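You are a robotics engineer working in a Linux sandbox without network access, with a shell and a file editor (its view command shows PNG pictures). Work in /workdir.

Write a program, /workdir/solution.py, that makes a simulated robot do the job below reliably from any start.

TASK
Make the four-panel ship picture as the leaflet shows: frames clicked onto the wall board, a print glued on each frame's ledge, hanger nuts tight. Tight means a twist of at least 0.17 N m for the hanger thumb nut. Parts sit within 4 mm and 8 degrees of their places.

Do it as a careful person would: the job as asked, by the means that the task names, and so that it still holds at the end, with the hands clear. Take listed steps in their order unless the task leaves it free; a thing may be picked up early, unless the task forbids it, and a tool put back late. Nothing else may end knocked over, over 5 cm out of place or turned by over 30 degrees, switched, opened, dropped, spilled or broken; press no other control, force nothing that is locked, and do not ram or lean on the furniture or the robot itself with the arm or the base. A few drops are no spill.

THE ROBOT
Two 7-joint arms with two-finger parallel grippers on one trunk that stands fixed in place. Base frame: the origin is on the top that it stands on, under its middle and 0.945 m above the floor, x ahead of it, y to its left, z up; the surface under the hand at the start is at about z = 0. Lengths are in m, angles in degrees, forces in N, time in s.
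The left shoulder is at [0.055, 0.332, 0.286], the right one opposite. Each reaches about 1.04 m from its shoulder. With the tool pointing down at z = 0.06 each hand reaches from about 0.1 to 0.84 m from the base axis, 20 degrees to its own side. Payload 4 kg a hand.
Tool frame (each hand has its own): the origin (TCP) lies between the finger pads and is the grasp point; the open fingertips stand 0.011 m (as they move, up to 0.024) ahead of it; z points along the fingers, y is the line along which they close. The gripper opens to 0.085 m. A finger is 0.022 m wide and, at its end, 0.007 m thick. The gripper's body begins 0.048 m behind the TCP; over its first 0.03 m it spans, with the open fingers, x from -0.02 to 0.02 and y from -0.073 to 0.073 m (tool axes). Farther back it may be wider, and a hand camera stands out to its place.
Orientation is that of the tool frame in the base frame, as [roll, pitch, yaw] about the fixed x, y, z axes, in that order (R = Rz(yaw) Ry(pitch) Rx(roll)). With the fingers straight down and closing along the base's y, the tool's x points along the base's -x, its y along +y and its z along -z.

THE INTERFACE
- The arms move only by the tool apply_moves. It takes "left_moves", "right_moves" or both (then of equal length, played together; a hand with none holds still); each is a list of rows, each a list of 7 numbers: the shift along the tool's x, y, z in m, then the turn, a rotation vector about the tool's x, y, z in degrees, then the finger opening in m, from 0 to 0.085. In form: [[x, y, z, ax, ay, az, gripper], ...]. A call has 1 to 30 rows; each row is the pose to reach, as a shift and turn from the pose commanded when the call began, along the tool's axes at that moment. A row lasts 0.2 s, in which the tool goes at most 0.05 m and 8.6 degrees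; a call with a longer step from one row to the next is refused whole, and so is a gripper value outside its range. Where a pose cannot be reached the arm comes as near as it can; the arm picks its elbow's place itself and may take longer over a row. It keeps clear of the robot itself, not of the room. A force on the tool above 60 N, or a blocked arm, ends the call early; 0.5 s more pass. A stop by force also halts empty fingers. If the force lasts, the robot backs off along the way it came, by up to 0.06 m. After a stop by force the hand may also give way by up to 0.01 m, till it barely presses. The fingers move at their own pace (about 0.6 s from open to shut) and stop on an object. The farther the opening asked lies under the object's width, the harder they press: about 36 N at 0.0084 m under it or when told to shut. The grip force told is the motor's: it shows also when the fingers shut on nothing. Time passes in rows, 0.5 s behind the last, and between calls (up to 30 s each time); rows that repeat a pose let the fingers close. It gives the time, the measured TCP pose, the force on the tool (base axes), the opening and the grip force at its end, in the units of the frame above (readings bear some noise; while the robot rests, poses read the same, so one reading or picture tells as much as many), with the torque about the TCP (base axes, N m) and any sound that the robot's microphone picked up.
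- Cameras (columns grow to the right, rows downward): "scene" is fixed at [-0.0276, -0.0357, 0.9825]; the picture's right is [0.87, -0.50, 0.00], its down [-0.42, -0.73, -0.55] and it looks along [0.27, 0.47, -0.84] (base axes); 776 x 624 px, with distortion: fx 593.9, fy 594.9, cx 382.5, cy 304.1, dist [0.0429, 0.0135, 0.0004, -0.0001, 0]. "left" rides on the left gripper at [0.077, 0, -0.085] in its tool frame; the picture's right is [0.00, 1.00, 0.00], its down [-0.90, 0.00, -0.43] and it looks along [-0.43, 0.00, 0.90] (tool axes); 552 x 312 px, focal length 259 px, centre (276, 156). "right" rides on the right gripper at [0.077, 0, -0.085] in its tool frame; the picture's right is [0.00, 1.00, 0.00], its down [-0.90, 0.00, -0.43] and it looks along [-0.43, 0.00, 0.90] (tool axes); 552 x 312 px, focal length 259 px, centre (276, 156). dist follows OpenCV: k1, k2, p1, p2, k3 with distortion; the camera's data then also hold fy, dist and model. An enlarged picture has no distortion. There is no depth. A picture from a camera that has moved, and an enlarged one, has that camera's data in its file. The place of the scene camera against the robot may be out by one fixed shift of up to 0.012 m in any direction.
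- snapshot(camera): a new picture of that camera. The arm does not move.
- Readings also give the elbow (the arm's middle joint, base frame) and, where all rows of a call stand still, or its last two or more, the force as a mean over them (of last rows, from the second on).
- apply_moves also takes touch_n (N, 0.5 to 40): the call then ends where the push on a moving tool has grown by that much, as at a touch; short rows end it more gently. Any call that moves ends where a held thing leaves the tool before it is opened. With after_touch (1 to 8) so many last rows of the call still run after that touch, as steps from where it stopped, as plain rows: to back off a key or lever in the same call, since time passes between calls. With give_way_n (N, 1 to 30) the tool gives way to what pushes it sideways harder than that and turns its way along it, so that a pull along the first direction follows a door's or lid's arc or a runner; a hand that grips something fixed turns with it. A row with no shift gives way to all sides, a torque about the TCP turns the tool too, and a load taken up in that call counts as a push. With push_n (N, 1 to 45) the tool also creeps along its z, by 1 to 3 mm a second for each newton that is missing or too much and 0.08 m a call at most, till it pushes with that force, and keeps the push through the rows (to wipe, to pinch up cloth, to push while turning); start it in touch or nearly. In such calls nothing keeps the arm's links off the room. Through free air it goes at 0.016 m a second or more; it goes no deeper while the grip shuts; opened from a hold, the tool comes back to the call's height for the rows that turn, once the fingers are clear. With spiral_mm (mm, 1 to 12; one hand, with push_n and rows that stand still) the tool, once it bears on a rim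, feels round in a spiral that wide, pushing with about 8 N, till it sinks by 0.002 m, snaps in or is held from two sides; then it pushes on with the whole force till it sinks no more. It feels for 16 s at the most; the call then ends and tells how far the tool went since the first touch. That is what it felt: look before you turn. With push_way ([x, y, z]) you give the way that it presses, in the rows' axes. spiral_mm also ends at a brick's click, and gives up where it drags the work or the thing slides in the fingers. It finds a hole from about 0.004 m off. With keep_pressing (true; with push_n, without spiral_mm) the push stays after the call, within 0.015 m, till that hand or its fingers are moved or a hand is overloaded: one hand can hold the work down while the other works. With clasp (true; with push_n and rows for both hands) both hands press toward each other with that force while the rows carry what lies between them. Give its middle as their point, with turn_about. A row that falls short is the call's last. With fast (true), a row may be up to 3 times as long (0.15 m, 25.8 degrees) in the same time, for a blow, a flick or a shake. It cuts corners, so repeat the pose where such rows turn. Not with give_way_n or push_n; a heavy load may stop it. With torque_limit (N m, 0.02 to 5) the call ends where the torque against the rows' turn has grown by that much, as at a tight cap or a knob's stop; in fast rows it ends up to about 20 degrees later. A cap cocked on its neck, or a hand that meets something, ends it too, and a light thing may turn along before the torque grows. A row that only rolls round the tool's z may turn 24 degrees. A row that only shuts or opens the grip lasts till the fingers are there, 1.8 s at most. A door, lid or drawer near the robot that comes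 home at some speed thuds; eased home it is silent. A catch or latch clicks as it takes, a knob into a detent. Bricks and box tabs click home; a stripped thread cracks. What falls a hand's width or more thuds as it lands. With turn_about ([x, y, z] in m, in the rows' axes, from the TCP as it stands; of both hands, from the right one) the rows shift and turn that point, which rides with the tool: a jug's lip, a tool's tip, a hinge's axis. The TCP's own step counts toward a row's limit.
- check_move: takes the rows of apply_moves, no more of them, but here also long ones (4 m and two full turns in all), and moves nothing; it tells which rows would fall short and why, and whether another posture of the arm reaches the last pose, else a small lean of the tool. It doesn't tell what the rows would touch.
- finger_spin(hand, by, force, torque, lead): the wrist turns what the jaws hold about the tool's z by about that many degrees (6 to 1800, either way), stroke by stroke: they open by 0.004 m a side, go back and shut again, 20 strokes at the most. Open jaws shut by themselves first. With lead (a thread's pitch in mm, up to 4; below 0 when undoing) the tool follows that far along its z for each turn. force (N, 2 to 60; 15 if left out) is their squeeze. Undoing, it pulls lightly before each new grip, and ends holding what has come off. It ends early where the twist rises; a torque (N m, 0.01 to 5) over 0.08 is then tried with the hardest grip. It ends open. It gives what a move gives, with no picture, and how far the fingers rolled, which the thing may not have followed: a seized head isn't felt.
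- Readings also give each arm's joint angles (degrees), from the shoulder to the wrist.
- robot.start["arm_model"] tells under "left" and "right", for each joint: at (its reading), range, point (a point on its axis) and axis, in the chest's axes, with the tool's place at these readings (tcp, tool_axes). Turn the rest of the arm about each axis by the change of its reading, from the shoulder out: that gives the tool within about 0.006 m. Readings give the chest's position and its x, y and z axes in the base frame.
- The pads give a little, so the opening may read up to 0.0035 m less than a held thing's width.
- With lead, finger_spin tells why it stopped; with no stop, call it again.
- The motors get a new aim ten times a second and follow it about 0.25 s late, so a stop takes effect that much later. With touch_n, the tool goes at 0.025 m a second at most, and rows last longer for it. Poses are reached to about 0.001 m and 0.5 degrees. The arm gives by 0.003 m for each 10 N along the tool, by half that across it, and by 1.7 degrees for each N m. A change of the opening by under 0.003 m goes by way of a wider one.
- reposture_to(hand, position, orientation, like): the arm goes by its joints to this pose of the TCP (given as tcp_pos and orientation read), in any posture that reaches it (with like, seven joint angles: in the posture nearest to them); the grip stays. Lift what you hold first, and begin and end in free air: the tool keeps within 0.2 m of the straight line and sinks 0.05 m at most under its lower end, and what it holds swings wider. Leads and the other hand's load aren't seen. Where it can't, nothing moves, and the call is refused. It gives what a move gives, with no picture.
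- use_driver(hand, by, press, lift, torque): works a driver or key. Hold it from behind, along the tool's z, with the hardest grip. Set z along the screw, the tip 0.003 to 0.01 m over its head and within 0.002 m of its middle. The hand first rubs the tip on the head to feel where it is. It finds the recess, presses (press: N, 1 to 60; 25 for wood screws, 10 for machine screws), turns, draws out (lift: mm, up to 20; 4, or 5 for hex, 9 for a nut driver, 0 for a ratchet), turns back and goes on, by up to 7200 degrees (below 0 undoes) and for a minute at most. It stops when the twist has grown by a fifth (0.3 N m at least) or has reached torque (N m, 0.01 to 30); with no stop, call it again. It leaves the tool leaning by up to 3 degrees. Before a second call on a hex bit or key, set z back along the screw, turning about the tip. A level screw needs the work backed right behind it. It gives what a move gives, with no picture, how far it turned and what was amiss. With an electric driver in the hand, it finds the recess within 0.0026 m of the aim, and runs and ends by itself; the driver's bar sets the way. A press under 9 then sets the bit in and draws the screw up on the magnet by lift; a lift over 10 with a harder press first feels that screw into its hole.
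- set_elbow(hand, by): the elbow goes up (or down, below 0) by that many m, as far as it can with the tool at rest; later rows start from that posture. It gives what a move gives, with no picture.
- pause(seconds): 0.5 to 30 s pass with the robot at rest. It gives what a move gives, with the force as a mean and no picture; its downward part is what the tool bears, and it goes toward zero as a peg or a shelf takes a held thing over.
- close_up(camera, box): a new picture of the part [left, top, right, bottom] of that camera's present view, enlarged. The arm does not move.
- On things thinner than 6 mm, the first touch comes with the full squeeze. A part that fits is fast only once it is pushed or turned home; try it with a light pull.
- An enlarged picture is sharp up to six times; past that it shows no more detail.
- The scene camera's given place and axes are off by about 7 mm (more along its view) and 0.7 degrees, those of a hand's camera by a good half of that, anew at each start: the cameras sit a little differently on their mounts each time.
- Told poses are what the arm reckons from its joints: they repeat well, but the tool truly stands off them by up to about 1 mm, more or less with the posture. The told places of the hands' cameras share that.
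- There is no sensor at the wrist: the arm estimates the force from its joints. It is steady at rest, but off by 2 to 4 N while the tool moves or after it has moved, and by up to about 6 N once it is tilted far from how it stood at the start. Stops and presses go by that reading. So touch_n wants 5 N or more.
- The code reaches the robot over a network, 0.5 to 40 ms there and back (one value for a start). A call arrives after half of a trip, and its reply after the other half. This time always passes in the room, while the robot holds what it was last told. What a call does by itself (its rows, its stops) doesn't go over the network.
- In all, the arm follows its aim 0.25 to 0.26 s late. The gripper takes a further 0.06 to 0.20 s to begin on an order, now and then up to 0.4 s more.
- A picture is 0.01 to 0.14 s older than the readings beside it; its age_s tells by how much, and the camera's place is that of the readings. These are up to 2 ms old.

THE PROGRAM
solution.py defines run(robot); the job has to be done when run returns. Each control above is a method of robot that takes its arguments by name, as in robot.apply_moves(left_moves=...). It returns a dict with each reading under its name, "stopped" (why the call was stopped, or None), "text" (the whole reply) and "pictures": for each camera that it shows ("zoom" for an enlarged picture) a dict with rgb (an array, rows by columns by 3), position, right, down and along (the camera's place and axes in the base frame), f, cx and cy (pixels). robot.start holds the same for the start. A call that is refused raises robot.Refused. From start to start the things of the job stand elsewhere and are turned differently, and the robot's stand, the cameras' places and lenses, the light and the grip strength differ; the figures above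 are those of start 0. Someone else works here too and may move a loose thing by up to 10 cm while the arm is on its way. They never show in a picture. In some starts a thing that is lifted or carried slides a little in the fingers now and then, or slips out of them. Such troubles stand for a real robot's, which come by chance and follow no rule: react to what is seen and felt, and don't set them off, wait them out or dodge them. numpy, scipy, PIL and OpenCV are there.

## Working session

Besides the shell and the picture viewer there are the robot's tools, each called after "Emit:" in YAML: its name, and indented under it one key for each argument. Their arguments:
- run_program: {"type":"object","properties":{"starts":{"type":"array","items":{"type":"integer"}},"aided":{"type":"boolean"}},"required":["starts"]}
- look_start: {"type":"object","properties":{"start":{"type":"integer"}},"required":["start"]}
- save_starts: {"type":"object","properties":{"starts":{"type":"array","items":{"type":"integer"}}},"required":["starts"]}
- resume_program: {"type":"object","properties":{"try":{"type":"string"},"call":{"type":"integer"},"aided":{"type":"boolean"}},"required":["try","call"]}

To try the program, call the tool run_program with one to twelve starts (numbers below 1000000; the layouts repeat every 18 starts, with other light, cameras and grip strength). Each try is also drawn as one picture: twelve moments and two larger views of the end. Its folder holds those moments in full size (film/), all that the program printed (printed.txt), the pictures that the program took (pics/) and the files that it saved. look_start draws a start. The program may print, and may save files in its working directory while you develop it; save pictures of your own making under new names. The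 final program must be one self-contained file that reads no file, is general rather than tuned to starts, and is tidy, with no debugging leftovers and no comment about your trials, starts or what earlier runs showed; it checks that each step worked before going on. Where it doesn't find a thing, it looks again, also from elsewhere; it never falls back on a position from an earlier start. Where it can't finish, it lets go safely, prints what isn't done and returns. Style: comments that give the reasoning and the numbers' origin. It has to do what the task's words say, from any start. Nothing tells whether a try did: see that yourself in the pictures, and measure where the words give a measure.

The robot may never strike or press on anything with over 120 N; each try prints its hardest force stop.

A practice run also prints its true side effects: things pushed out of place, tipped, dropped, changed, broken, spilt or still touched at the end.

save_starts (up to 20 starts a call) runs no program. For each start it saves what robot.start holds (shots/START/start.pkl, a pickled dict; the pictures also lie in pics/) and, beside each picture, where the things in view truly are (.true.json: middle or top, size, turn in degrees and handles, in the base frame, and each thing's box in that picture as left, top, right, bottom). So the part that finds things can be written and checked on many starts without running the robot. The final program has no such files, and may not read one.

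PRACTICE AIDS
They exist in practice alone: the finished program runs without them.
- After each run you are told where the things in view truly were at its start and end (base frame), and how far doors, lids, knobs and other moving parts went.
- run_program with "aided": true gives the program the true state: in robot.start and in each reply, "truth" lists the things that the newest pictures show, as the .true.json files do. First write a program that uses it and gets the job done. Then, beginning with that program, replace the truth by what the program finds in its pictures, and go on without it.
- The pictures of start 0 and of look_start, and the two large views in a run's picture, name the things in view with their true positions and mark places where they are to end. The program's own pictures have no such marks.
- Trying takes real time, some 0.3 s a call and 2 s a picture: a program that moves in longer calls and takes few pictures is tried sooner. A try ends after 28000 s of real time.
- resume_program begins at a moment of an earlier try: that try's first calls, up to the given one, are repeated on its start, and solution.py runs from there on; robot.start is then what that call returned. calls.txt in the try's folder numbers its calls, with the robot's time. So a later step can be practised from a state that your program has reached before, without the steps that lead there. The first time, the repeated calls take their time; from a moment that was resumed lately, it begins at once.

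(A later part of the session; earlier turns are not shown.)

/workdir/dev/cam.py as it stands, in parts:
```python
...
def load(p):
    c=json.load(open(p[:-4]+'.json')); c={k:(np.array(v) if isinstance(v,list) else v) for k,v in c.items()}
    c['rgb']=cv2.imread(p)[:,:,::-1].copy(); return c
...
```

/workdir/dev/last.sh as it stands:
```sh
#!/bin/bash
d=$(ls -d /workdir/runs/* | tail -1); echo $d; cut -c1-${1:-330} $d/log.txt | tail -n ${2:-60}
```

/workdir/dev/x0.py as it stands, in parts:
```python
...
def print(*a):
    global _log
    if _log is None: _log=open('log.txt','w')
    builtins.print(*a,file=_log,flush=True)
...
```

View /workdir/v/m.png

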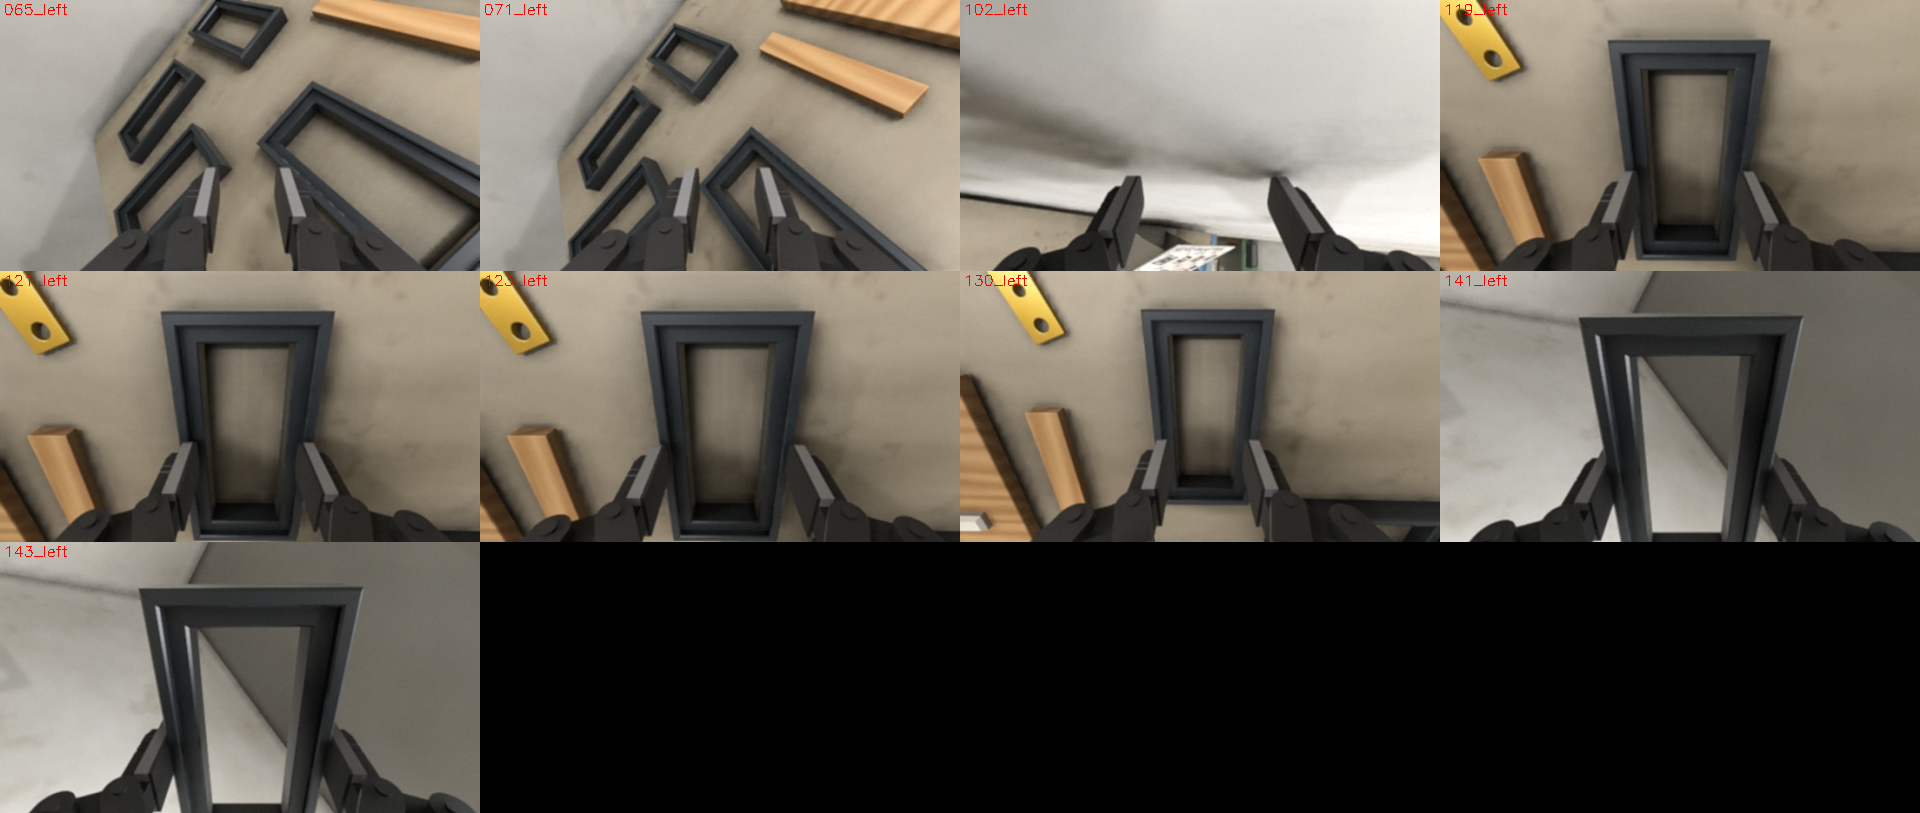

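```bash
cd /workdir; dev/last.sh 900 400 | sed -E 's/rerr=\[[^]]*\]//; s/tq=\[[^]]*\]//; s/\[[0-9]+ rows [0-9.]+s\]//; s/err=\[[^]]*\]//' | head -20 | cut -c1-230; grep -h "hand on\|passed its" runs/011_start0/log.txt | sed -E 's/.*p=(\[[^]]*\]).* f=(\[[^]]*\]).*/\1 \2/' | head -24 | tr '\n' ';'; python3 - <<'EOF'
import json
for s in range(18):
    import glob
    seen={}
    for f in glob.glob(f'/workdir/shots/{s}/pics/*.true.json'):
        for x in json.load(open(f))['things']:
            if 'leaflet' in x['name'] or 'bottle' in x['name']: seen[x['name']]=(x['centre'],x['yaw'])
    print(s,seen) if seen else 0
EOF
```

```text
/workdir/runs/011_start0
l t=45.3   p=[0.2499 0.7501 0.3234]   f=[-0.9 -0.2 -0.4]  w=0.085 gf=0.0 q=[-50, 21, 23, 78, -8, 82, -107] stop= []
l t=47.7 repose 1.6s p=[0.5403 0.6196 0.2579]   f=[-0.7  0.8  0.2]  w=0.085 gf=0.0 q=[-26, 24, 19, 90, -28, 52, -84] stop= []
l t=49.4 repose 0.9s p=[0.6163 0.5314 0.2453]   f=[-4.9 -3.6  3.6]  w=0.0839 gf=0.1 q=[-16, 22, 15, 104, -46, 28, -66] stop=stopped (left hand): the force on the tool passed its limit at 76 N (t ['stops so far: 1, the hardest at 7
l t=50.7 repose 0.9s p=[0.6188 0.5136 0.2458]   f=[-5.7 -3.8  4. ]  w=0.0839 gf=0.0 q=[-12, 21, 15, 108, -51, 21, -60] stop=stopped (left hand): the force on the tool passed its limit at 74 N (t ['stops so far: 2, the hardest at 7
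l t=52.1 repose 1.6s p=[0.6186 0.4951 0.2485]   f=[-5.  -1.5  4.4]  w=0.0846 gf=0.0 q=[-8, 19, 16, 111, -57, 15, -53] stop=stopped (left hand): the force on the tool passed its limit at 83 N (t ['stops so far: 3, the hardest at 83
l t=53.9 repose 1.1s p=[0.6179 0.4654 0.2477]   f=[-5.1  1.6  3.9]  w=0.087 gf=0.1 q=[-6, 18, 9, 116, -58, 2, -51] stop=stopped (left hand): the force on the tool passed its limit at 73 N (t ['stops so far: 4, the hardest at 83 N'
l t=55.2   p=[0.6168 0.4605 0.2523]   f=[-7.3 -2.3  8.8]  w=0.0725 gf=5.3 q=[11, 18, 29, 115, -53, 9, -60] stop=stopped in row 3 (left hand): the force on the tool passed its limit a ['stops so far: 5, the hardest at 83 N', 'stopp
l t=57.1   p=[0.6119 0.4616 0.2605]   f=[-22.8  -1.8  20.5]  w=0.0335 gf=8.8 q=[10, 17, 28, 116, -53, 8, -58] stop= ['stops so far: 5, the hardest at 83 N']
l t=58.1   p=[0.589  0.428  0.2457]   f=[-2.  -1.6 -0.3]  w=0.0308 gf=0.1 q=[18, 15, 31, 121, -52, 4, -63] stop=stopped in row 2 (left hand): the held thing left the tool; the comman ['stops so far: 5, the hardest at 83 N', 'stopp
   TRUTH [('rock print', [0.477, 0.073, 0.021], -106.0, 0), ('bow print', [0.32, 0.117, 0.021], -99.0, 0), ('stern print', [0.467, 0.002, 0.021], -99.0, 0), ('wave print', [0.305, 0.029, 0.021], -99.0, 0)]
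l t=60.9 repose 1.6s p=[0.635  0.3179 0.3399]   f=[-44.   23.5 -10.8]  w=0.03 gf=0.0 q=[31, 12, 20, 121, -63, -22, -28] stop= ['stops so far: 5, the hardest at 83 N']
l t=62.1 repose 0.6s p=[0.6345 0.3079 0.3476]   f=[-6.6 -1.9  1.2]  w=0.0331 gf=0.1 q=[33, 12, 20, 121, -63, -24, -24] stop=stopped (left hand): the force on the tool passed its limit at 60 N (t ['stops so far: 6, the hardest at 8
l t=67.0 repose 1.9s p=[0.5128 0.1159 0.4471]   f=[-2.7 -0.6  0.3]  w=0.0308 gf=0.0 q=[60, 10, -1, 110, -100, -70, 60] stop= ['stops so far: 6, the hardest at 83 N']
l t=68.7 repose 1.5s p=[0.5902 0.0643 0.4975]   f=[-2.4  2.1 -0.5]  w=0.0308 gf=0.0 q=[52, 10, 2, 103, -90, -50, 60] stop= ['stops so far: 6, the hardest at 83 N']
l t=70.6 repose 0.8s p=[0.6235 0.0439 0.5348]   f=[-2.9  1.8  1.1]  w=0.0312 gf=0.5 q=[43, 9, 0, 99, -88, -35, 61] stop=stopped (left hand): the force on the tool passed its limit at 60 N (t ['stops so far: 7, the hardest at 83 N'
l t=71.8 repose 0.5s p=[0.6233 0.0427 0.5359]   f=[-7.2  3.5  0.2]  w=0.0316 gf=1.1 q=[42, 8, 0, 99, -89, -33, 63] stop=stopped (left hand): the force on the tool passed its limit at 70 N (t ['stops so far: 8, the hardest at 83 N'
l t=73.4 repose 0.7s p=[0.6221 0.0342 0.5434]   f=[-5.2  2.3 -1.2]  w=0.0312 gf=0.9 q=[42, 7, 0, 101, -79, -29, 60] stop=stopped (left hand): the force on the tool passed its limit at 62 N (t ['stops so far: 9, the hardest at 83 N
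l t=75.2 repose 1.5s p=[0.6207 0.0282 0.55  ]   f=[-5.3  2.8  0.3]  w=0.0312 gf=1.0 q=[40, 6, 2, 102, -70, -24, 59] stop=stopped (left hand): the force on the tool passed its limit at 71 N (t ['stops so far: 10, the hardest at 83 
l t=78.6 repose 1.6s p=[0.6349 0.0551 0.5316]   f=[-2.4  3.6 -0.9]  w=0.0335 gf=0.5 q=[35, 5, 10, 99, -6, 4, 33] stop=stopped (left hand): the force on the tool passed its limit at 68 N (t ['stops so far: 11, the hardest at 83 N',
[0.6163 0.5314 0.2453] [-4.9 -3.6  3.6];[0.6188 0.5136 0.2458] [-5.7 -3.8  4. ];[0.6186 0.4951 0.2485] [-5.  -1.5  4.4];[0.6179 0.4654 0.2477] [-5.1  1.6  3.9];[0.6168 0.4605 0.2523] [-7.3 -2.3  8.8];[0.6345 0.3079 0.3476] [-6.6 -1.9  1.2];[0.6235 0.0439 0.5348] [-2.9  1.8  1.1];[0.6233 0.0427 0.5359] [-7.2  3.5  0.2];[0.6221 0.0342 0.5434] [-5.2  2.3 -1.2];[0.6207 0.0282 0.55  ] [-5.3  2.8  0.3];[0.6349 0.0551 0.5316] [-2.4  3.6 -0.9];[0.6345 0.0653 0.5186] [-7.9  4.3 -2.7];[0.6344 0.0783 0.5072] [-9.3  3.7 -1.9];[0.6334 0.1023 0.472 ] [-8.6  4.2 -2.8];[0.6326 0.1013 0.4741] [-4.3  1.9  1.5];[0.6213 0.3652 0.5846] [-7.1 -0.2  1.4];[0.6342 0.1901 0.5803] [-9.3  3.3  3.6];[0.6347 0.1453 0.5921] [-8.9  1.5  1.5];[0.6345 0.0986 0.609 ] [-6.9  4.8  1.4];[0.6205 0.1981 0.4068] [-1.6  1.1 -1.3];[0.6333 0.0011 0.515 ] [-10.1   8.    0.3];[0.6281 0.009  0.5029] [-4.1  3.2  0. ];0 {'small glue bottle': ([0.381, 0.228, 0.063], -95.0)}
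1 {'ship picture leaflet': ([0.534, 0.44, 0.133], -92.0), 'small glue bottle': ([0.375, 0.217, 0.063], -88.0)}
4 {'ship picture leaflet': ([0.491, 0.495, 0.133], -90.0), 'small glue bottle': ([0.346, 0.243, 0.063], -98.0)}
7 {'small glue bottle': ([0.343, 0.247, 0.063], -99.0)}
8 {'ship picture leaflet': ([0.489, 0.45, 0.133], -90.0), 'small glue bottle': ([0.317, 0.218, 0.063], -93.0)}
10 {'small glue bottle': ([0.37, 0.21, 0.063], -100.0)}
11 {'small glue bottle': ([0.294, 0.283, 0.063], -82.0)}
12 {'ship picture leaflet': ([0.533, -0.113, 0.133], -87.0), 'small glue bottle': ([0.368, -0.218, 0.063], -82.0)}
14 {'small glue bottle': ([0.418, -0.06, 0.063], -85.0), 'ship picture leaflet': ([0.541, 0.207, 0.133], -90.0)}
15 {'ship picture leaflet': ([0.543, 0.523, 0.133], -90.0), 'small glue bottle': ([0.341, 0.262, 0.063], -83.0)}
16 {'small glue bottle': ([0.349, 0.252, 0.063], -111.0)}
17 {'ship picture leaflet': ([0.539, 0.5, 0.133], -90.0)}
```

Emit:
look_start:
  start: 6

```text
time_s: 0.0
left_tcp_pos: [0.0649, 0.8021, 0.3076]
left_orientation: [179.9, 0.0, -180.0]
left_ft_force: [0.0, 0.0, 0.0]
left_ft_torque: [0.0, 0.0, 0.0]
left_gripper_width: 0.0851
left_grip_force: 0.0
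left_joint angles: [-71.3, 23.7, 28.3, 78.5, -11.1, 80.5, -80.5]
left_elbow: [0.1092, 0.4949, 0.67]
right_tcp_pos: [0.3716, 0.0601, 0.3429]
right_orientation: [-179.9, 0.0, 179.9]
right_ft_force: [0.0, 0.0, 0.0]
right_ft_torque: [0.0, 0.0, 0.0]
right_gripper_width: 0.0851
right_grip_force: 0.1
right_joint angles: [52.3, 26.1, 1.8, 65.9, -0.8, 88.1, 129.3]
right_elbow: [0.178, -0.187, 0.6641]
chest position: [0.0001, -0.0, 0.2859]
chest axes: [[1.0, -0.0004, 0.0], [0.0004, 1.0, 0.0], [0.0, 0.0, 1.0]]
pictures: runs/012_start6/pics/000_scene.png, runs/012_start6/pics/000_right.png, runs/012_start6/pics/000_left.png
```

```bash
cd /workdir; ls; ls runs dev v; cat dev/x0.py
```

```text
dev
pics
runs
shots
solution.py
start0
v
dev:
cam.py
ev.sh
g1.py
g2.py
g3.py
geo.py
kin.py
last.sh
m0L.npy
mont.py
t.py
x0.py

runs:
002_start0
003_start0
004_start0
005_start0
006_start0
007_start0
008_start0
009_start0
010_start0
011_start0
012_start6

v:
all0.jpg
all1.jpg
leaflet.png
m.png
import numpy as np, time, pickle
from scipy.spatial.transform import Rotation as Rot
import builtins
_log=None
def print(*a):
    global _log
    if _log is None: _log=open('log.txt','w')
    builtins.print(*a,file=_log,flush=True)
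def Rz(a): return Rot.from_euler('z',a,degrees=True).as_matrix()
def Ry(a): return Rot.from_euler('y',a,degrees=True).as_matrix()
def Rx(a): return Rot.from_euler('x',a,degrees=True).as_matrix()
DOWN=np.diag([-1.,1,-1])
def down(yaw): return Rz(yaw)@DOWN
class Arm:
    def __init__(s,robot,side):
        s.robot=robot; s.side=side; s.take(robot.start); s.g=s.w; s.sync()
    def take(s,r):
        s.r=r; h=s.side
        s.p=np.array(r[h+'_tcp_pos']); s.R=Rot.from_euler('xyz',r[h+'_orientation'],degrees=True).as_matrix()
        s.w=r[h+'_gripper_width']; s.f=np.array(r[h+'_ft_force']); s.q=r[h+'_joint angles']; s.gf=r[h+'_grip_force']; s.tq=r[h+'_ft_torque']
    def sync(s): s.cp=s.p.copy(); s.cR=s.R.copy()
    def rows(s,p,R,g,step=0.045,ang=8,hold=0):
        d=s.cR.T@(np.array(p)-s.cp); rv=Rot.from_matrix(s.cR.T@R).as_rotvec(degrees=True)
        n=max(1,int(np.ceil(max(np.linalg.norm(d)/step,np.linalg.norm(rv)/ang))))
        return [[*map(float,d*min(1,(i+1)/n)),*map(float,rv*min(1,(i+1)/n)),float(g)] for i in range(n+hold)]
    def go(s,p=None,R=None,g=None,step=0.045,ang=8,hold=0,say='',**kw):
        p=s.cp if p is None else np.array(p,float); R=s.cR if R is None else R; g=s.g if g is None else g
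        while True:
            rows=s.rows(p,R,g,step,ang,hold); part=rows[:30]
            t=time.time(); r=s.robot.apply_moves(**{s.side+'_moves':part},**kw); s.take(r); s.g=g
            s.cp=s.cp+s.cR@np.array(part[-1][:3]); s.cR=s.cR@Rot.from_rotvec(part[-1][3:6],degrees=True).as_matrix()
            s.show(say+' [%d rows %.1fs]'%(len(part),time.time()-t))
            if r['stopped'] or 'push_n' in kw or 'out of reach' in r['text']: s.sync(); return r
            if len(rows)<=30: return r
    def show(s,say=''):
        r=s.r
        extra=[l for l in r['text'].split('\n') if not l.startswith(('left_','right_','chest','time_s','left joints allow','right joints allow'))]
        print(f"{s.side[0]} t={r['time_s']} {say} p={s.p} err={np.round((s.p-s.cp)*1000,1)} rerr={np.round(Rot.from_matrix(s.R@s.cR.T).as_rotvec(degrees=True),1)} f={s.f} tq={s.tq} w={s.w} gf={s.gf} q={np.round(s.q).astype(int).tolist()} stop={(r['stopped'] or '')[:70]} {extra}")
    def snap(s): return s.robot.snapshot(camera=s.side)
    def zoom(s,box): return s.robot.close_up(camera=s.side,box=box)
def things(r,name): return [t for t in r['truth'] if name in t['name']]

def px(pic,P):
    d=np.array(P)-pic['position']; z=d@pic['along']
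    return np.array([pic['cx']+pic['f']*(d@pic['right'])/z, pic['cy']+pic['f']*(d@pic['down'])/z])
def campic(a):
    return dict(position=a.p+a.R@[0.077,0,-0.085],right=a.R@[0,1,0],down=a.R@[-0.9026,0,-0.4306],along=a.R@[-0.4306,0,0.9026],f=259.2,cx=276,cy=156)
def zoom_at(a,P,mag):
    u,v=px(campic(a),P); w=276/mag; h=156/mag
    u=np.clip(u,w,552-w); v=np.clip(v,h,312-h)
    return a.zoom([int(round(x)) for x in (u-w,v-h,u+w,v+h)])
def tip(w): return 0.0103+np.sqrt(0.0571**2-(0.0376-(0.085-w)/2)**2)-0.043
def fine(a,p,R,g=None,n=2):
    p=np.array(p,float); a.go(p,R,g,hold=2)
    for i in range(n):
        e=p-a.p; dR=R@a.R.T
        if np.linalg.norm(e)<0.0003 and np.linalg.norm(Rot.from_matrix(dR).as_rotvec(degrees=True))<0.15: break
        a.go(a.cp+e,dR@a.cR,hold=2,say='fine')
    a.sync()
def tr(r,name): print('   TRUTH',[(t['name'],t['centre'],t.get('yaw'),t.get('tilt')) for t in things(r,name)])
def repose(a,p,R,like=None):
    kw={} if like is None else dict(like=[float(x) for x in like])
    t=time.time(); r=a.robot.reposture_to(hand=a.side,position=[float(x) for x in p],orientation=[float(x) for x in Rot.from_matrix(R).as_euler('xyz',degrees=True)],**kw)
    a.take(r); a.cp=np.array(p,float); a.cR=R; a.show('repose %.1fs'%(time.time()-t)); return r
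class Kin:
    def __init__(s,start,side):
        m=start['arm_model'][side]; o=np.array(start['chest position'])
        s.at=np.array(m['at']); s.lim=np.array(m['range']); s.pt=np.array(m['point'])+o
        s.ax=np.array(m['axis']); s.ax/=np.linalg.norm(s.ax,axis=1)[:,None]
        s.tcp=np.array(m['tcp'])+o; u,_,vt=np.linalg.svd(np.array(m['tool_axes']).T); s.R=u@vt
        s.K=np.array([np.cross(np.eye(3),a) for a in s.ax]); s.K2=s.K@s.K
    def fk(s,q):
        a=np.radians(q-s.at); Rs=np.eye(3)+np.sin(a)[:,None,None]*s.K+(1-np.cos(a))[:,None,None]*s.K2
        R=np.eye(3); t=np.zeros(3); pts=np.empty((7,3)); axs=np.empty((7,3))
        for i in range(7):
            pts[i]=R@s.pt[i]+t; axs[i]=R@s.ax[i]; R=R@Rs[i]; t=pts[i]-R@s.pt[i]
        return R@s.tcp+t,R@s.R,pts,axs
    def ik(s,p,R,q,free=(0,1,3,4,5,6)):
        q=np.array(q,float); free=list(free)
        for it in range(60):
            p0,R0,pts,axs=s.fk(q); e=np.r_[p-p0,.3*Rot.from_matrix(R@R0.T).as_rotvec()]
            if np.linalg.norm(e)<3e-4: return (q+180)%360-180
            J=np.vstack([np.cross(axs,p0-pts).T,.3*axs.T])[:,free]
            d=np.degrees(J.T@np.linalg.solve(J@J.T+1e-4*np.eye(6),e)); q[free]+=d*min(1,25/np.abs(d).max()); q[3]=np.clip(q[3],1,170)
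        return None
    def all(s,p,R,j3s=(0,-25,25,-50,50)):
        out=[]; w=p-R[:,2]*.31-s.pt[1]; az=np.degrees(np.arctan2(w[1],w[0]))*s.ax[0][2]
        for j3 in j3s:
            for j5,j6 in((0,60),(90,60),(-90,60)):
                q=s.ik(p,R,[az,35,j3,90,j5,j6,0])
                if q is not None: break
            else: continue
            for c in (q,(q+[0,0,0,0,180,-2*q[5],180]+180)%360-180):
                m=np.minimum(c-s.lim[:,0],s.lim[:,1]-c).min()
                if m>0: out.append((round(m),np.round(c).astype(int).tolist()))
        return out
def side(az,dip,roll=0): return Rz(az)@Ry(90+dip)@Rz(180+roll)
def best(K,p,R,near):
    c=K.all(np.array(p),R); c=[x for x in c if x[0]>4]
    return min(c,key=lambda x:np.abs(np.array(x[1])-near).sum())[1]
def hops(a,K,q1,n,p=None,R=None):
    q0=np.array(a.q); q1=np.array(q1,float)
    for i in range(1,n+1):
        q=q0+(q1-q0)*i/n; pp,RR=K.fk(q)[:2]
        if i==n and p is not None: pp,RR=p,R
        repose(a,pp,RR,q)
def resume(robot,s=0):
    st=pickle.load(open(f'/workdir/shots/{s}/start.pkl','rb'))
    robot.start={**robot.pause(seconds=.5),'arm_model':st['arm_model']}
    return Arm(robot,'left'),Arm(robot,'right'),Kin(robot.start,'left'),Kin(robot.start,'right')
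def goto(a,K,p,R,near=None):
    q0=np.array(a.q); q1=np.array(best(K,np.array(p,float),R,q0 if near is None else near),float)
    hops(a,K,q1,max(1,int(np.ceil(np.abs((q1-q0)*[1,1,1,1,.7,1,.5]).max()/35))),np.array(p,float),R)
def pose_of(r,name,near):
    t=min(things(r,name),key=lambda t:np.linalg.norm(np.array(t['centre'])[:2]-near[:2])); return np.array(t['centre']),t['yaw']
def take_bottle(L,K,B,az=35,dip=22,h=.045):
    B=np.array([B[0],B[1],h]); Rg=side(az,dip)
    goto(L,K,B+[0,0,.15],Rg,[76,60,0,135,-100,-70,-20])
    L.go(B,hold=2,g=.07); L.go(g=.031); L.go(B+[0,0,.2])
    return Rg.T@[0,0,.125-h],B,Rg,np.array(L.q)
def lay(L,K,P,pyaw,F,fyaw,z0,press=10,secs=2):
    Rp=down(pyaw+90); Rf=down(fyaw+90)
    goto(L,K,[P[0],P[1],.12],Rp,[0,30,0,110,0,40,0]); L.go([P[0],P[1],.0200+tip(.058)],g=.07,hold=2); L.go(g=.054); L.go(L.cp+[0,0,.14])
    goto(L,K,[F[0],F[1],.15],Rf,[0,30,0,110,0,40,0]); L.go([F[0],F[1],z0+.022+.008+tip(.058)],hold=2); r=L.snap(); tr(r,'print')
    L.go(L.cp-[0,0,.012],step=.002,touch_n=5); r=L.snap(); tr(r,'print')
    L.go(g=.064); r=L.snap(); tr(r,'print')
    L.go(L.cp+[0,0,.03]); 
    if press:
        L.go(g=.04); L.go(L.cp-[0,0,.035],step=.004,touch_n=5); L.go(hold=int(secs*5),push_n=press); L.go(L.cp+[0,0,.04]); r=L.snap(); tr(r,'print')
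def invert(L,K,F,fyaw,name):
    Rf=down(fyaw+90)
    L.go([F[0],F[1],.08],Rf,g=.085); L.go([F[0],F[1],.0236],hold=2); L.go(g=0); L.go(L.cp+[0,0,.2])
    az=np.degrees(np.arctan2(F[1]-.33,F[0]-.06))
    q=np.array(L.q,float); q[1]=5; q[3]=70; q[5]=-35; hops(L,K,q,5); r=L.snap(); print('tool z',L.R[:,2]); tr(r,name); tr(r,'frame')
    L.go(L.cp+[0,0,.03]); r=L.snap(); tr(r,name)
```

View /workdir/runs/012_start6/pics/000_scene.png

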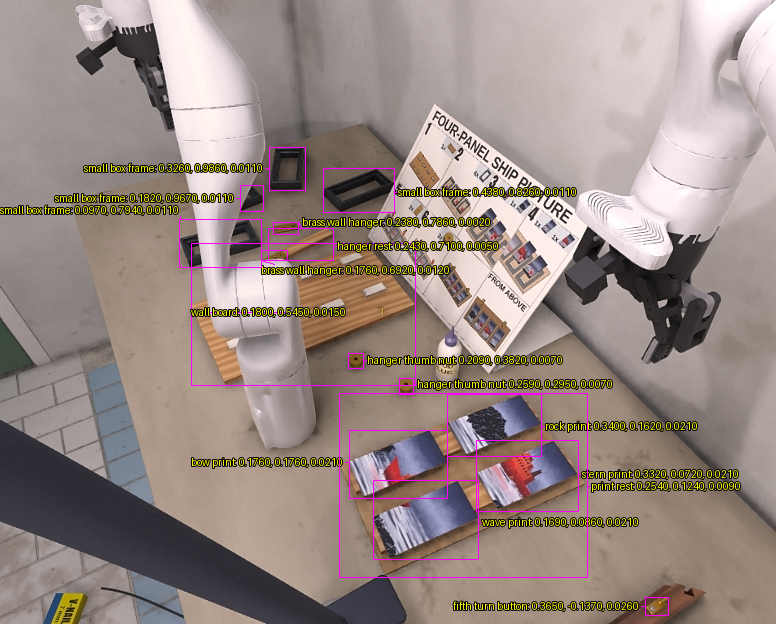

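View /workdir/v/leaflet.png

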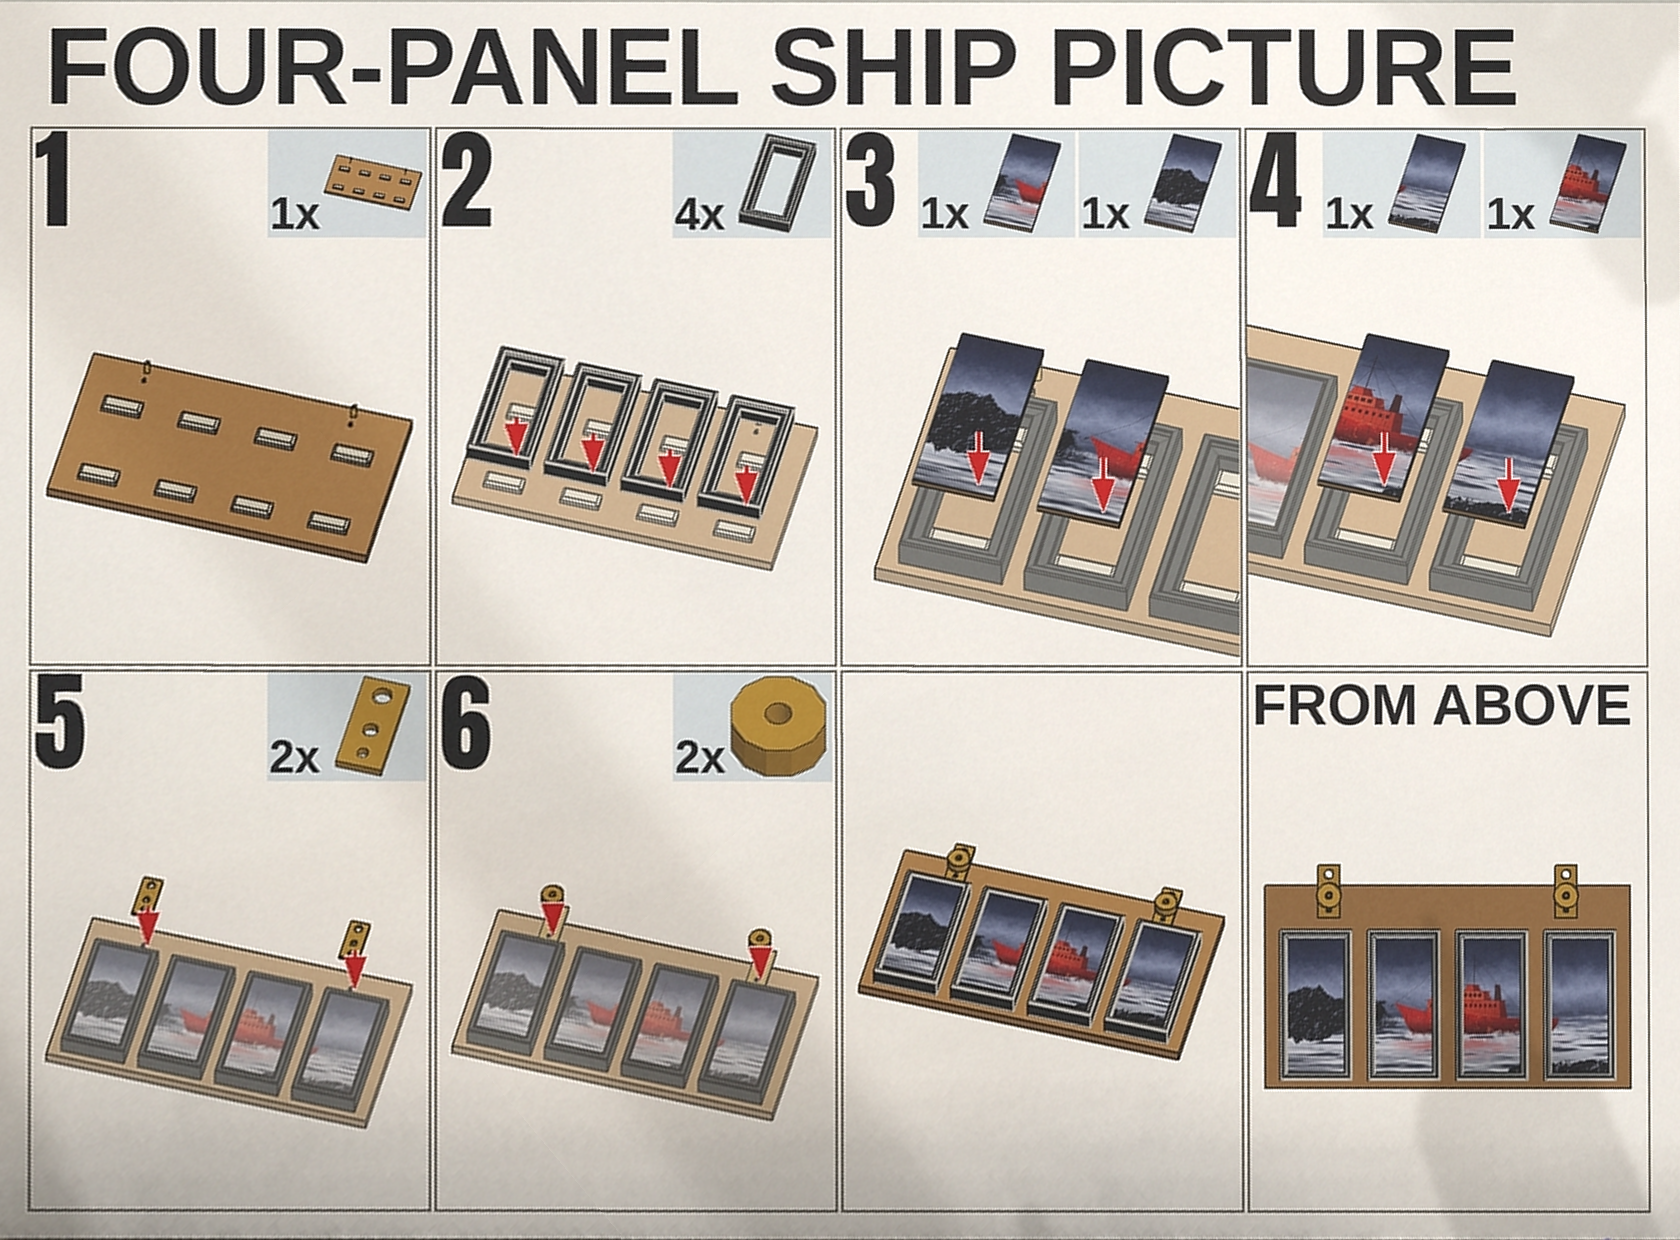

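```bash
cd /workdir; ls shots/0 shots/0/pics; cat shots/0/pics/*scene.true.json | python3 -c "
import json,sys
for t in json.load(sys.stdin): print(t)"; python3 - <<'E'
import pickle,numpy as np
st=pickle.load(open('/workdir/shots/0/start.pkl','rb'))
print(st.keys())
print(st['arm_model'])
for k,v in st['pictures'].items(): print(k,{a:b for a,b in v.items() if a!='rgb'})
E
cat dev/cam.py dev/geo.py dev/last.sh
```

```text
shots/0:
pics
start.pkl

shots/0/pics:
000_left.json
000_left.png
000_left.true.json
000_right.json
000_right.png
000_right.true.json
000_scene.json
000_scene.png
000_scene.true.json
time_s
things
dict_keys(['stopped', 'text', 'time_s', 'left_tcp_pos', 'left_orientation', 'left_ft_force', 'left_ft_torque', 'left_gripper_width', 'left_grip_force', 'left_joint angles', 'left_elbow', 'right_tcp_pos', 'right_orientation', 'right_ft_force', 'right_ft_torque', 'right_gripper_width', 'right_grip_force', 'right_joint angles', 'right_elbow', 'chest position', 'chest axes', 'pictures', 'arm_model'])
{'left': {'at': [-69.98, 5.59, 20.91, 96.92, -2.03, 77.87, -88.88], 'range': [[-175.0, 175.0], [-126.0, 126.0], [-175.0, 175.0], [2.0, 145.0], [-175.0, 175.0], [-117.0, 117.0], [-175.0, 175.0]], 'point': [[0.06, 0.33, -0.1283], [0.0549, 0.3318, 0.0], [0.056, 0.3533, 0.2094], [0.0694, 0.3726, 0.4186], [0.0714, 0.5764, 0.3745], [0.0694, 0.68, 0.3522], [0.0695, 0.6799, 0.1848]], 'axis': [[0.0, 0.0, -1.0], [-0.9396, 0.3424, 0.0], [0.0333, 0.0915, 0.9952], [-0.9993, -0.0138, 0.0347], [-0.0208, 0.9774, -0.2103], [-0.9998, -0.0213, 0.0001], [-0.0001, -0.0001, -1.0]], 'slides': [False, False, False, False, False, False, False], 'tcp': [0.0695, 0.6799, 0.0427], 'tool_axes': [[-1.0, -0.0017, 0.0001], [-0.0017, 1.0, -0.0001], [-0.0001, -0.0001, -1.0]]}, 'right': {'at': [52.22,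 26.37, 2.05, 73.31, -1.01, 80.3, 129.75], 'range': [[-175.0, 175.0], [-126.0, 126.0], [-175.0, 175.0], [2.0, 145.0], [-175.0, 175.0], [-117.0, 117.0], [-175.0, 175.0]], 'point': [[0.06, -0.33, -0.1283], [0.0642, -0.3333, 0.0], [0.1265, -0.2634, 0.1885], [0.1788, -0.1854, 0.3769], [0.3054, -0.0234, 0.3418], [0.372, 0.0569, 0.3241], [0.3718, 0.0573, 0.1566]], 'axis': [[0.0, 0.0, 1.0], [-0.7904, 0.6126, 0.0], [-0.2721, -0.351, -0.896], [-0.7703, 0.6375, -0.0159], [-0.6306, -0.7577, 0.1678], [-0.7685, 0.6399, 0.0015], [0.0007, -0.0015, 1.0]], 'slides': [False, False, False, False, False, False, False], 'tcp': [0.3717, 0.0575, 0.0146], 'tool_axes': [[-1.0, 0.0007, 0.0007], [0.0007, 1.0, 0.0015], [-0.0007, 0.0015, -1.0]]}}
scene {'position': array([-0.0276, -0.0357,  0.9825]), 'right': array([ 0.8683, -0.4961,  0.    ]), 'down': array([-0.4154, -0.727 , -0.5467]), 'along': array([ 0.2712,  0.4747, -0.8373]), 'f': 593.9, 'cx': 382.5, 'cy': 304.1, 'fy': 594.9, 'dist': array([ 0.0429,  0.0135,  0.0004, -0.0001,  0.    ]), 'model': 'radial', 'age_s': 0.05}
right {'position': array([0.2955, 0.0581, 0.3847]), 'right': array([0.0011, 1.    , 0.0015]), 'down': array([ 0.9028, -0.0016,  0.4301]), 'along': array([ 4.301e-01,  9.000e-04, -9.028e-01]), 'f': 259.2, 'cx': 276.0, 'cy': 156.0, 'age_s': 0.04}
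left {'position': array([-0.0075,  0.6798,  0.4131]), 'right': array([-1.4e-03,  1.0e+00, -2.0e-04]), 'down': array([0.9026, 0.0014, 0.4306]), 'along': array([ 4.306e-01,  5.000e-04, -9.026e-01]), 'f': 259.2, 'cx': 276.0, 'cy': 156.0, 'age_s': 0.032}
import json, numpy as np, cv2
def load(p):
    c=json.load(open(p[:-4]+'.json')); c={k:(np.array(v) if isinstance(v,list) else v) for k,v in c.items()}
    c['rgb']=cv2.imread(p)[:,:,::-1].copy(); return c
def proj(c,P):
    P=np.asarray(P,float); d=P-c['position']
    z=d@c['along']; x=d@c['right']/z; y=d@c['down']/z
    if 'dist' in c:
        k1,k2,p1,p2,k3=c['dist']; r2=x*x+y*y; s=1+k1*r2+k2*r2*r2+k3*r2**3
        x,y=x*s+2*p1*x*y+p2*(r2+2*x*x), y*s+p1*(r2+2*y*y)+2*p2*x*y
    return np.stack([c['cx']+c['f']*x,c['cy']+c.get('fy',c['f'])*y],-1)
def ray(c,uv):
    uv=np.asarray(uv,float)
    x=(uv[...,0]-c['cx'])/c['f']; y=(uv[...,1]-c['cy'])/c.get('fy',c['f'])
    return x[...,None]*c['right']+y[...,None]*c['down']+c['along']
def onz(c,uv,z):
    d=ray(c,uv); return c['position']+d*((z-c['position'][2])/d[...,2])[...,None]
def ortho(c,x0,x1,y0,y1,z,res):
    # up = +x, left = +y
    xs=np.arange(x1,x0,-res); ys=np.arange(y1,y0,-res)
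    X,Y=np.meshgrid(xs,ys,indexing='ij'); uv=proj(c,np.stack([X,Y,np.full_like(X,z)],-1)).astype(np.float32)
    return cv2.remap(c['rgb'],uv[...,0]-0.5,uv[...,1]-0.5,cv2.INTER_CUBIC)
def save(p,im): cv2.imwrite(p,np.ascontiguousarray(im[:,:,::-1]) if im.ndim==3 else im)
import sys; sys.path.insert(0,'/workdir/dev')
from cam import *
from scipy.spatial.transform import Rotation as Rot
from scipy.optimize import least_squares
from scipy.ndimage import map_coordinates, gaussian_filter1d
def corr(c,m):
    A=np.array([c['right'],c['down'],c['along']]).T
    u,_,vt=np.linalg.svd(A); A=u@vt
    B=A@Rot.from_rotvec(m[3:6]).as_matrix()
    d=dict(c); d['position']=c['position']+A@m[:3]; d['right'],d['down'],d['along']=B.T
    return d
def rect(cx,cy,w,l,z): return np.array([[cx-w/2,cy-l/2,z],[cx+w/2,cy-l/2,z],[cx+w/2,cy+l/2,z],[cx-w/2,cy+l/2,z]])
def place(P,x,y,a):
    c,s=np.cos(a),np.sin(a); return P@np.array([[c,s,0],[-s,c,0],[0,0,1]])+[x,y,0]
def hull_edges(c,V):
    uv=proj(c,V).astype(np.float32); h=cv2.convexHull(uv,returnPoints=False).ravel()
    return [(h[i],h[(i+1)%len(h)]) for i in range(len(h))]
def measure(c,chan,A,B,rng,sign=0,sp=4):
    a,b=proj(c,A),proj(c,B); L=np.linalg.norm(b-a)
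    if L<6 or (A-c['position'])@c['along']<.02 or (B-c['position'])@c['along']<.02: return None
    t=np.linspace(.12,.88,max(2,min(30,int(L/sp)))); P=A+t[:,None]*(B-A); uv=proj(c,P)
    n=np.array([b[1]-a[1],a[0]-b[0]])/L
    s=np.arange(-rng,rng+.01,.25); q=uv[:,None]+s[None,:,None]*n
    H,W=chan.shape; ok=(q[...,0].min(1)>1)&(q[...,0].max(1)<W-1)&(q[...,1].min(1)>1)&(q[...,1].max(1)<H-1)
    v=map_coordinates(chan,[q[...,1]-.5,q[...,0]-.5],order=1); g=gaussian_filter1d(v,3,order=1,axis=1,mode='nearest')*4
    g=np.abs(g) if sign==0 else g*sign
    k=g.argmax(1); ok&=(k>0)&(k<len(s)-1)&(g.max(1)>4)
    k=np.clip(k,1,len(s)-2); i=np.arange(len(k)); y0,y1,y2=g[i,k-1],g[i,k],g[i,k+1]
    off=s[k]+.25*.5*(y0-y2)/(y0-2*y1+y2-1e-9)
    return t[ok],(uv+off[:,None]*n)[ok],n
#!/bin/bash
d=$(ls -d /workdir/runs/* | tail -1); echo $d; cut -c1-${1:-330} $d/log.txt | tail -n ${2:-60}
```

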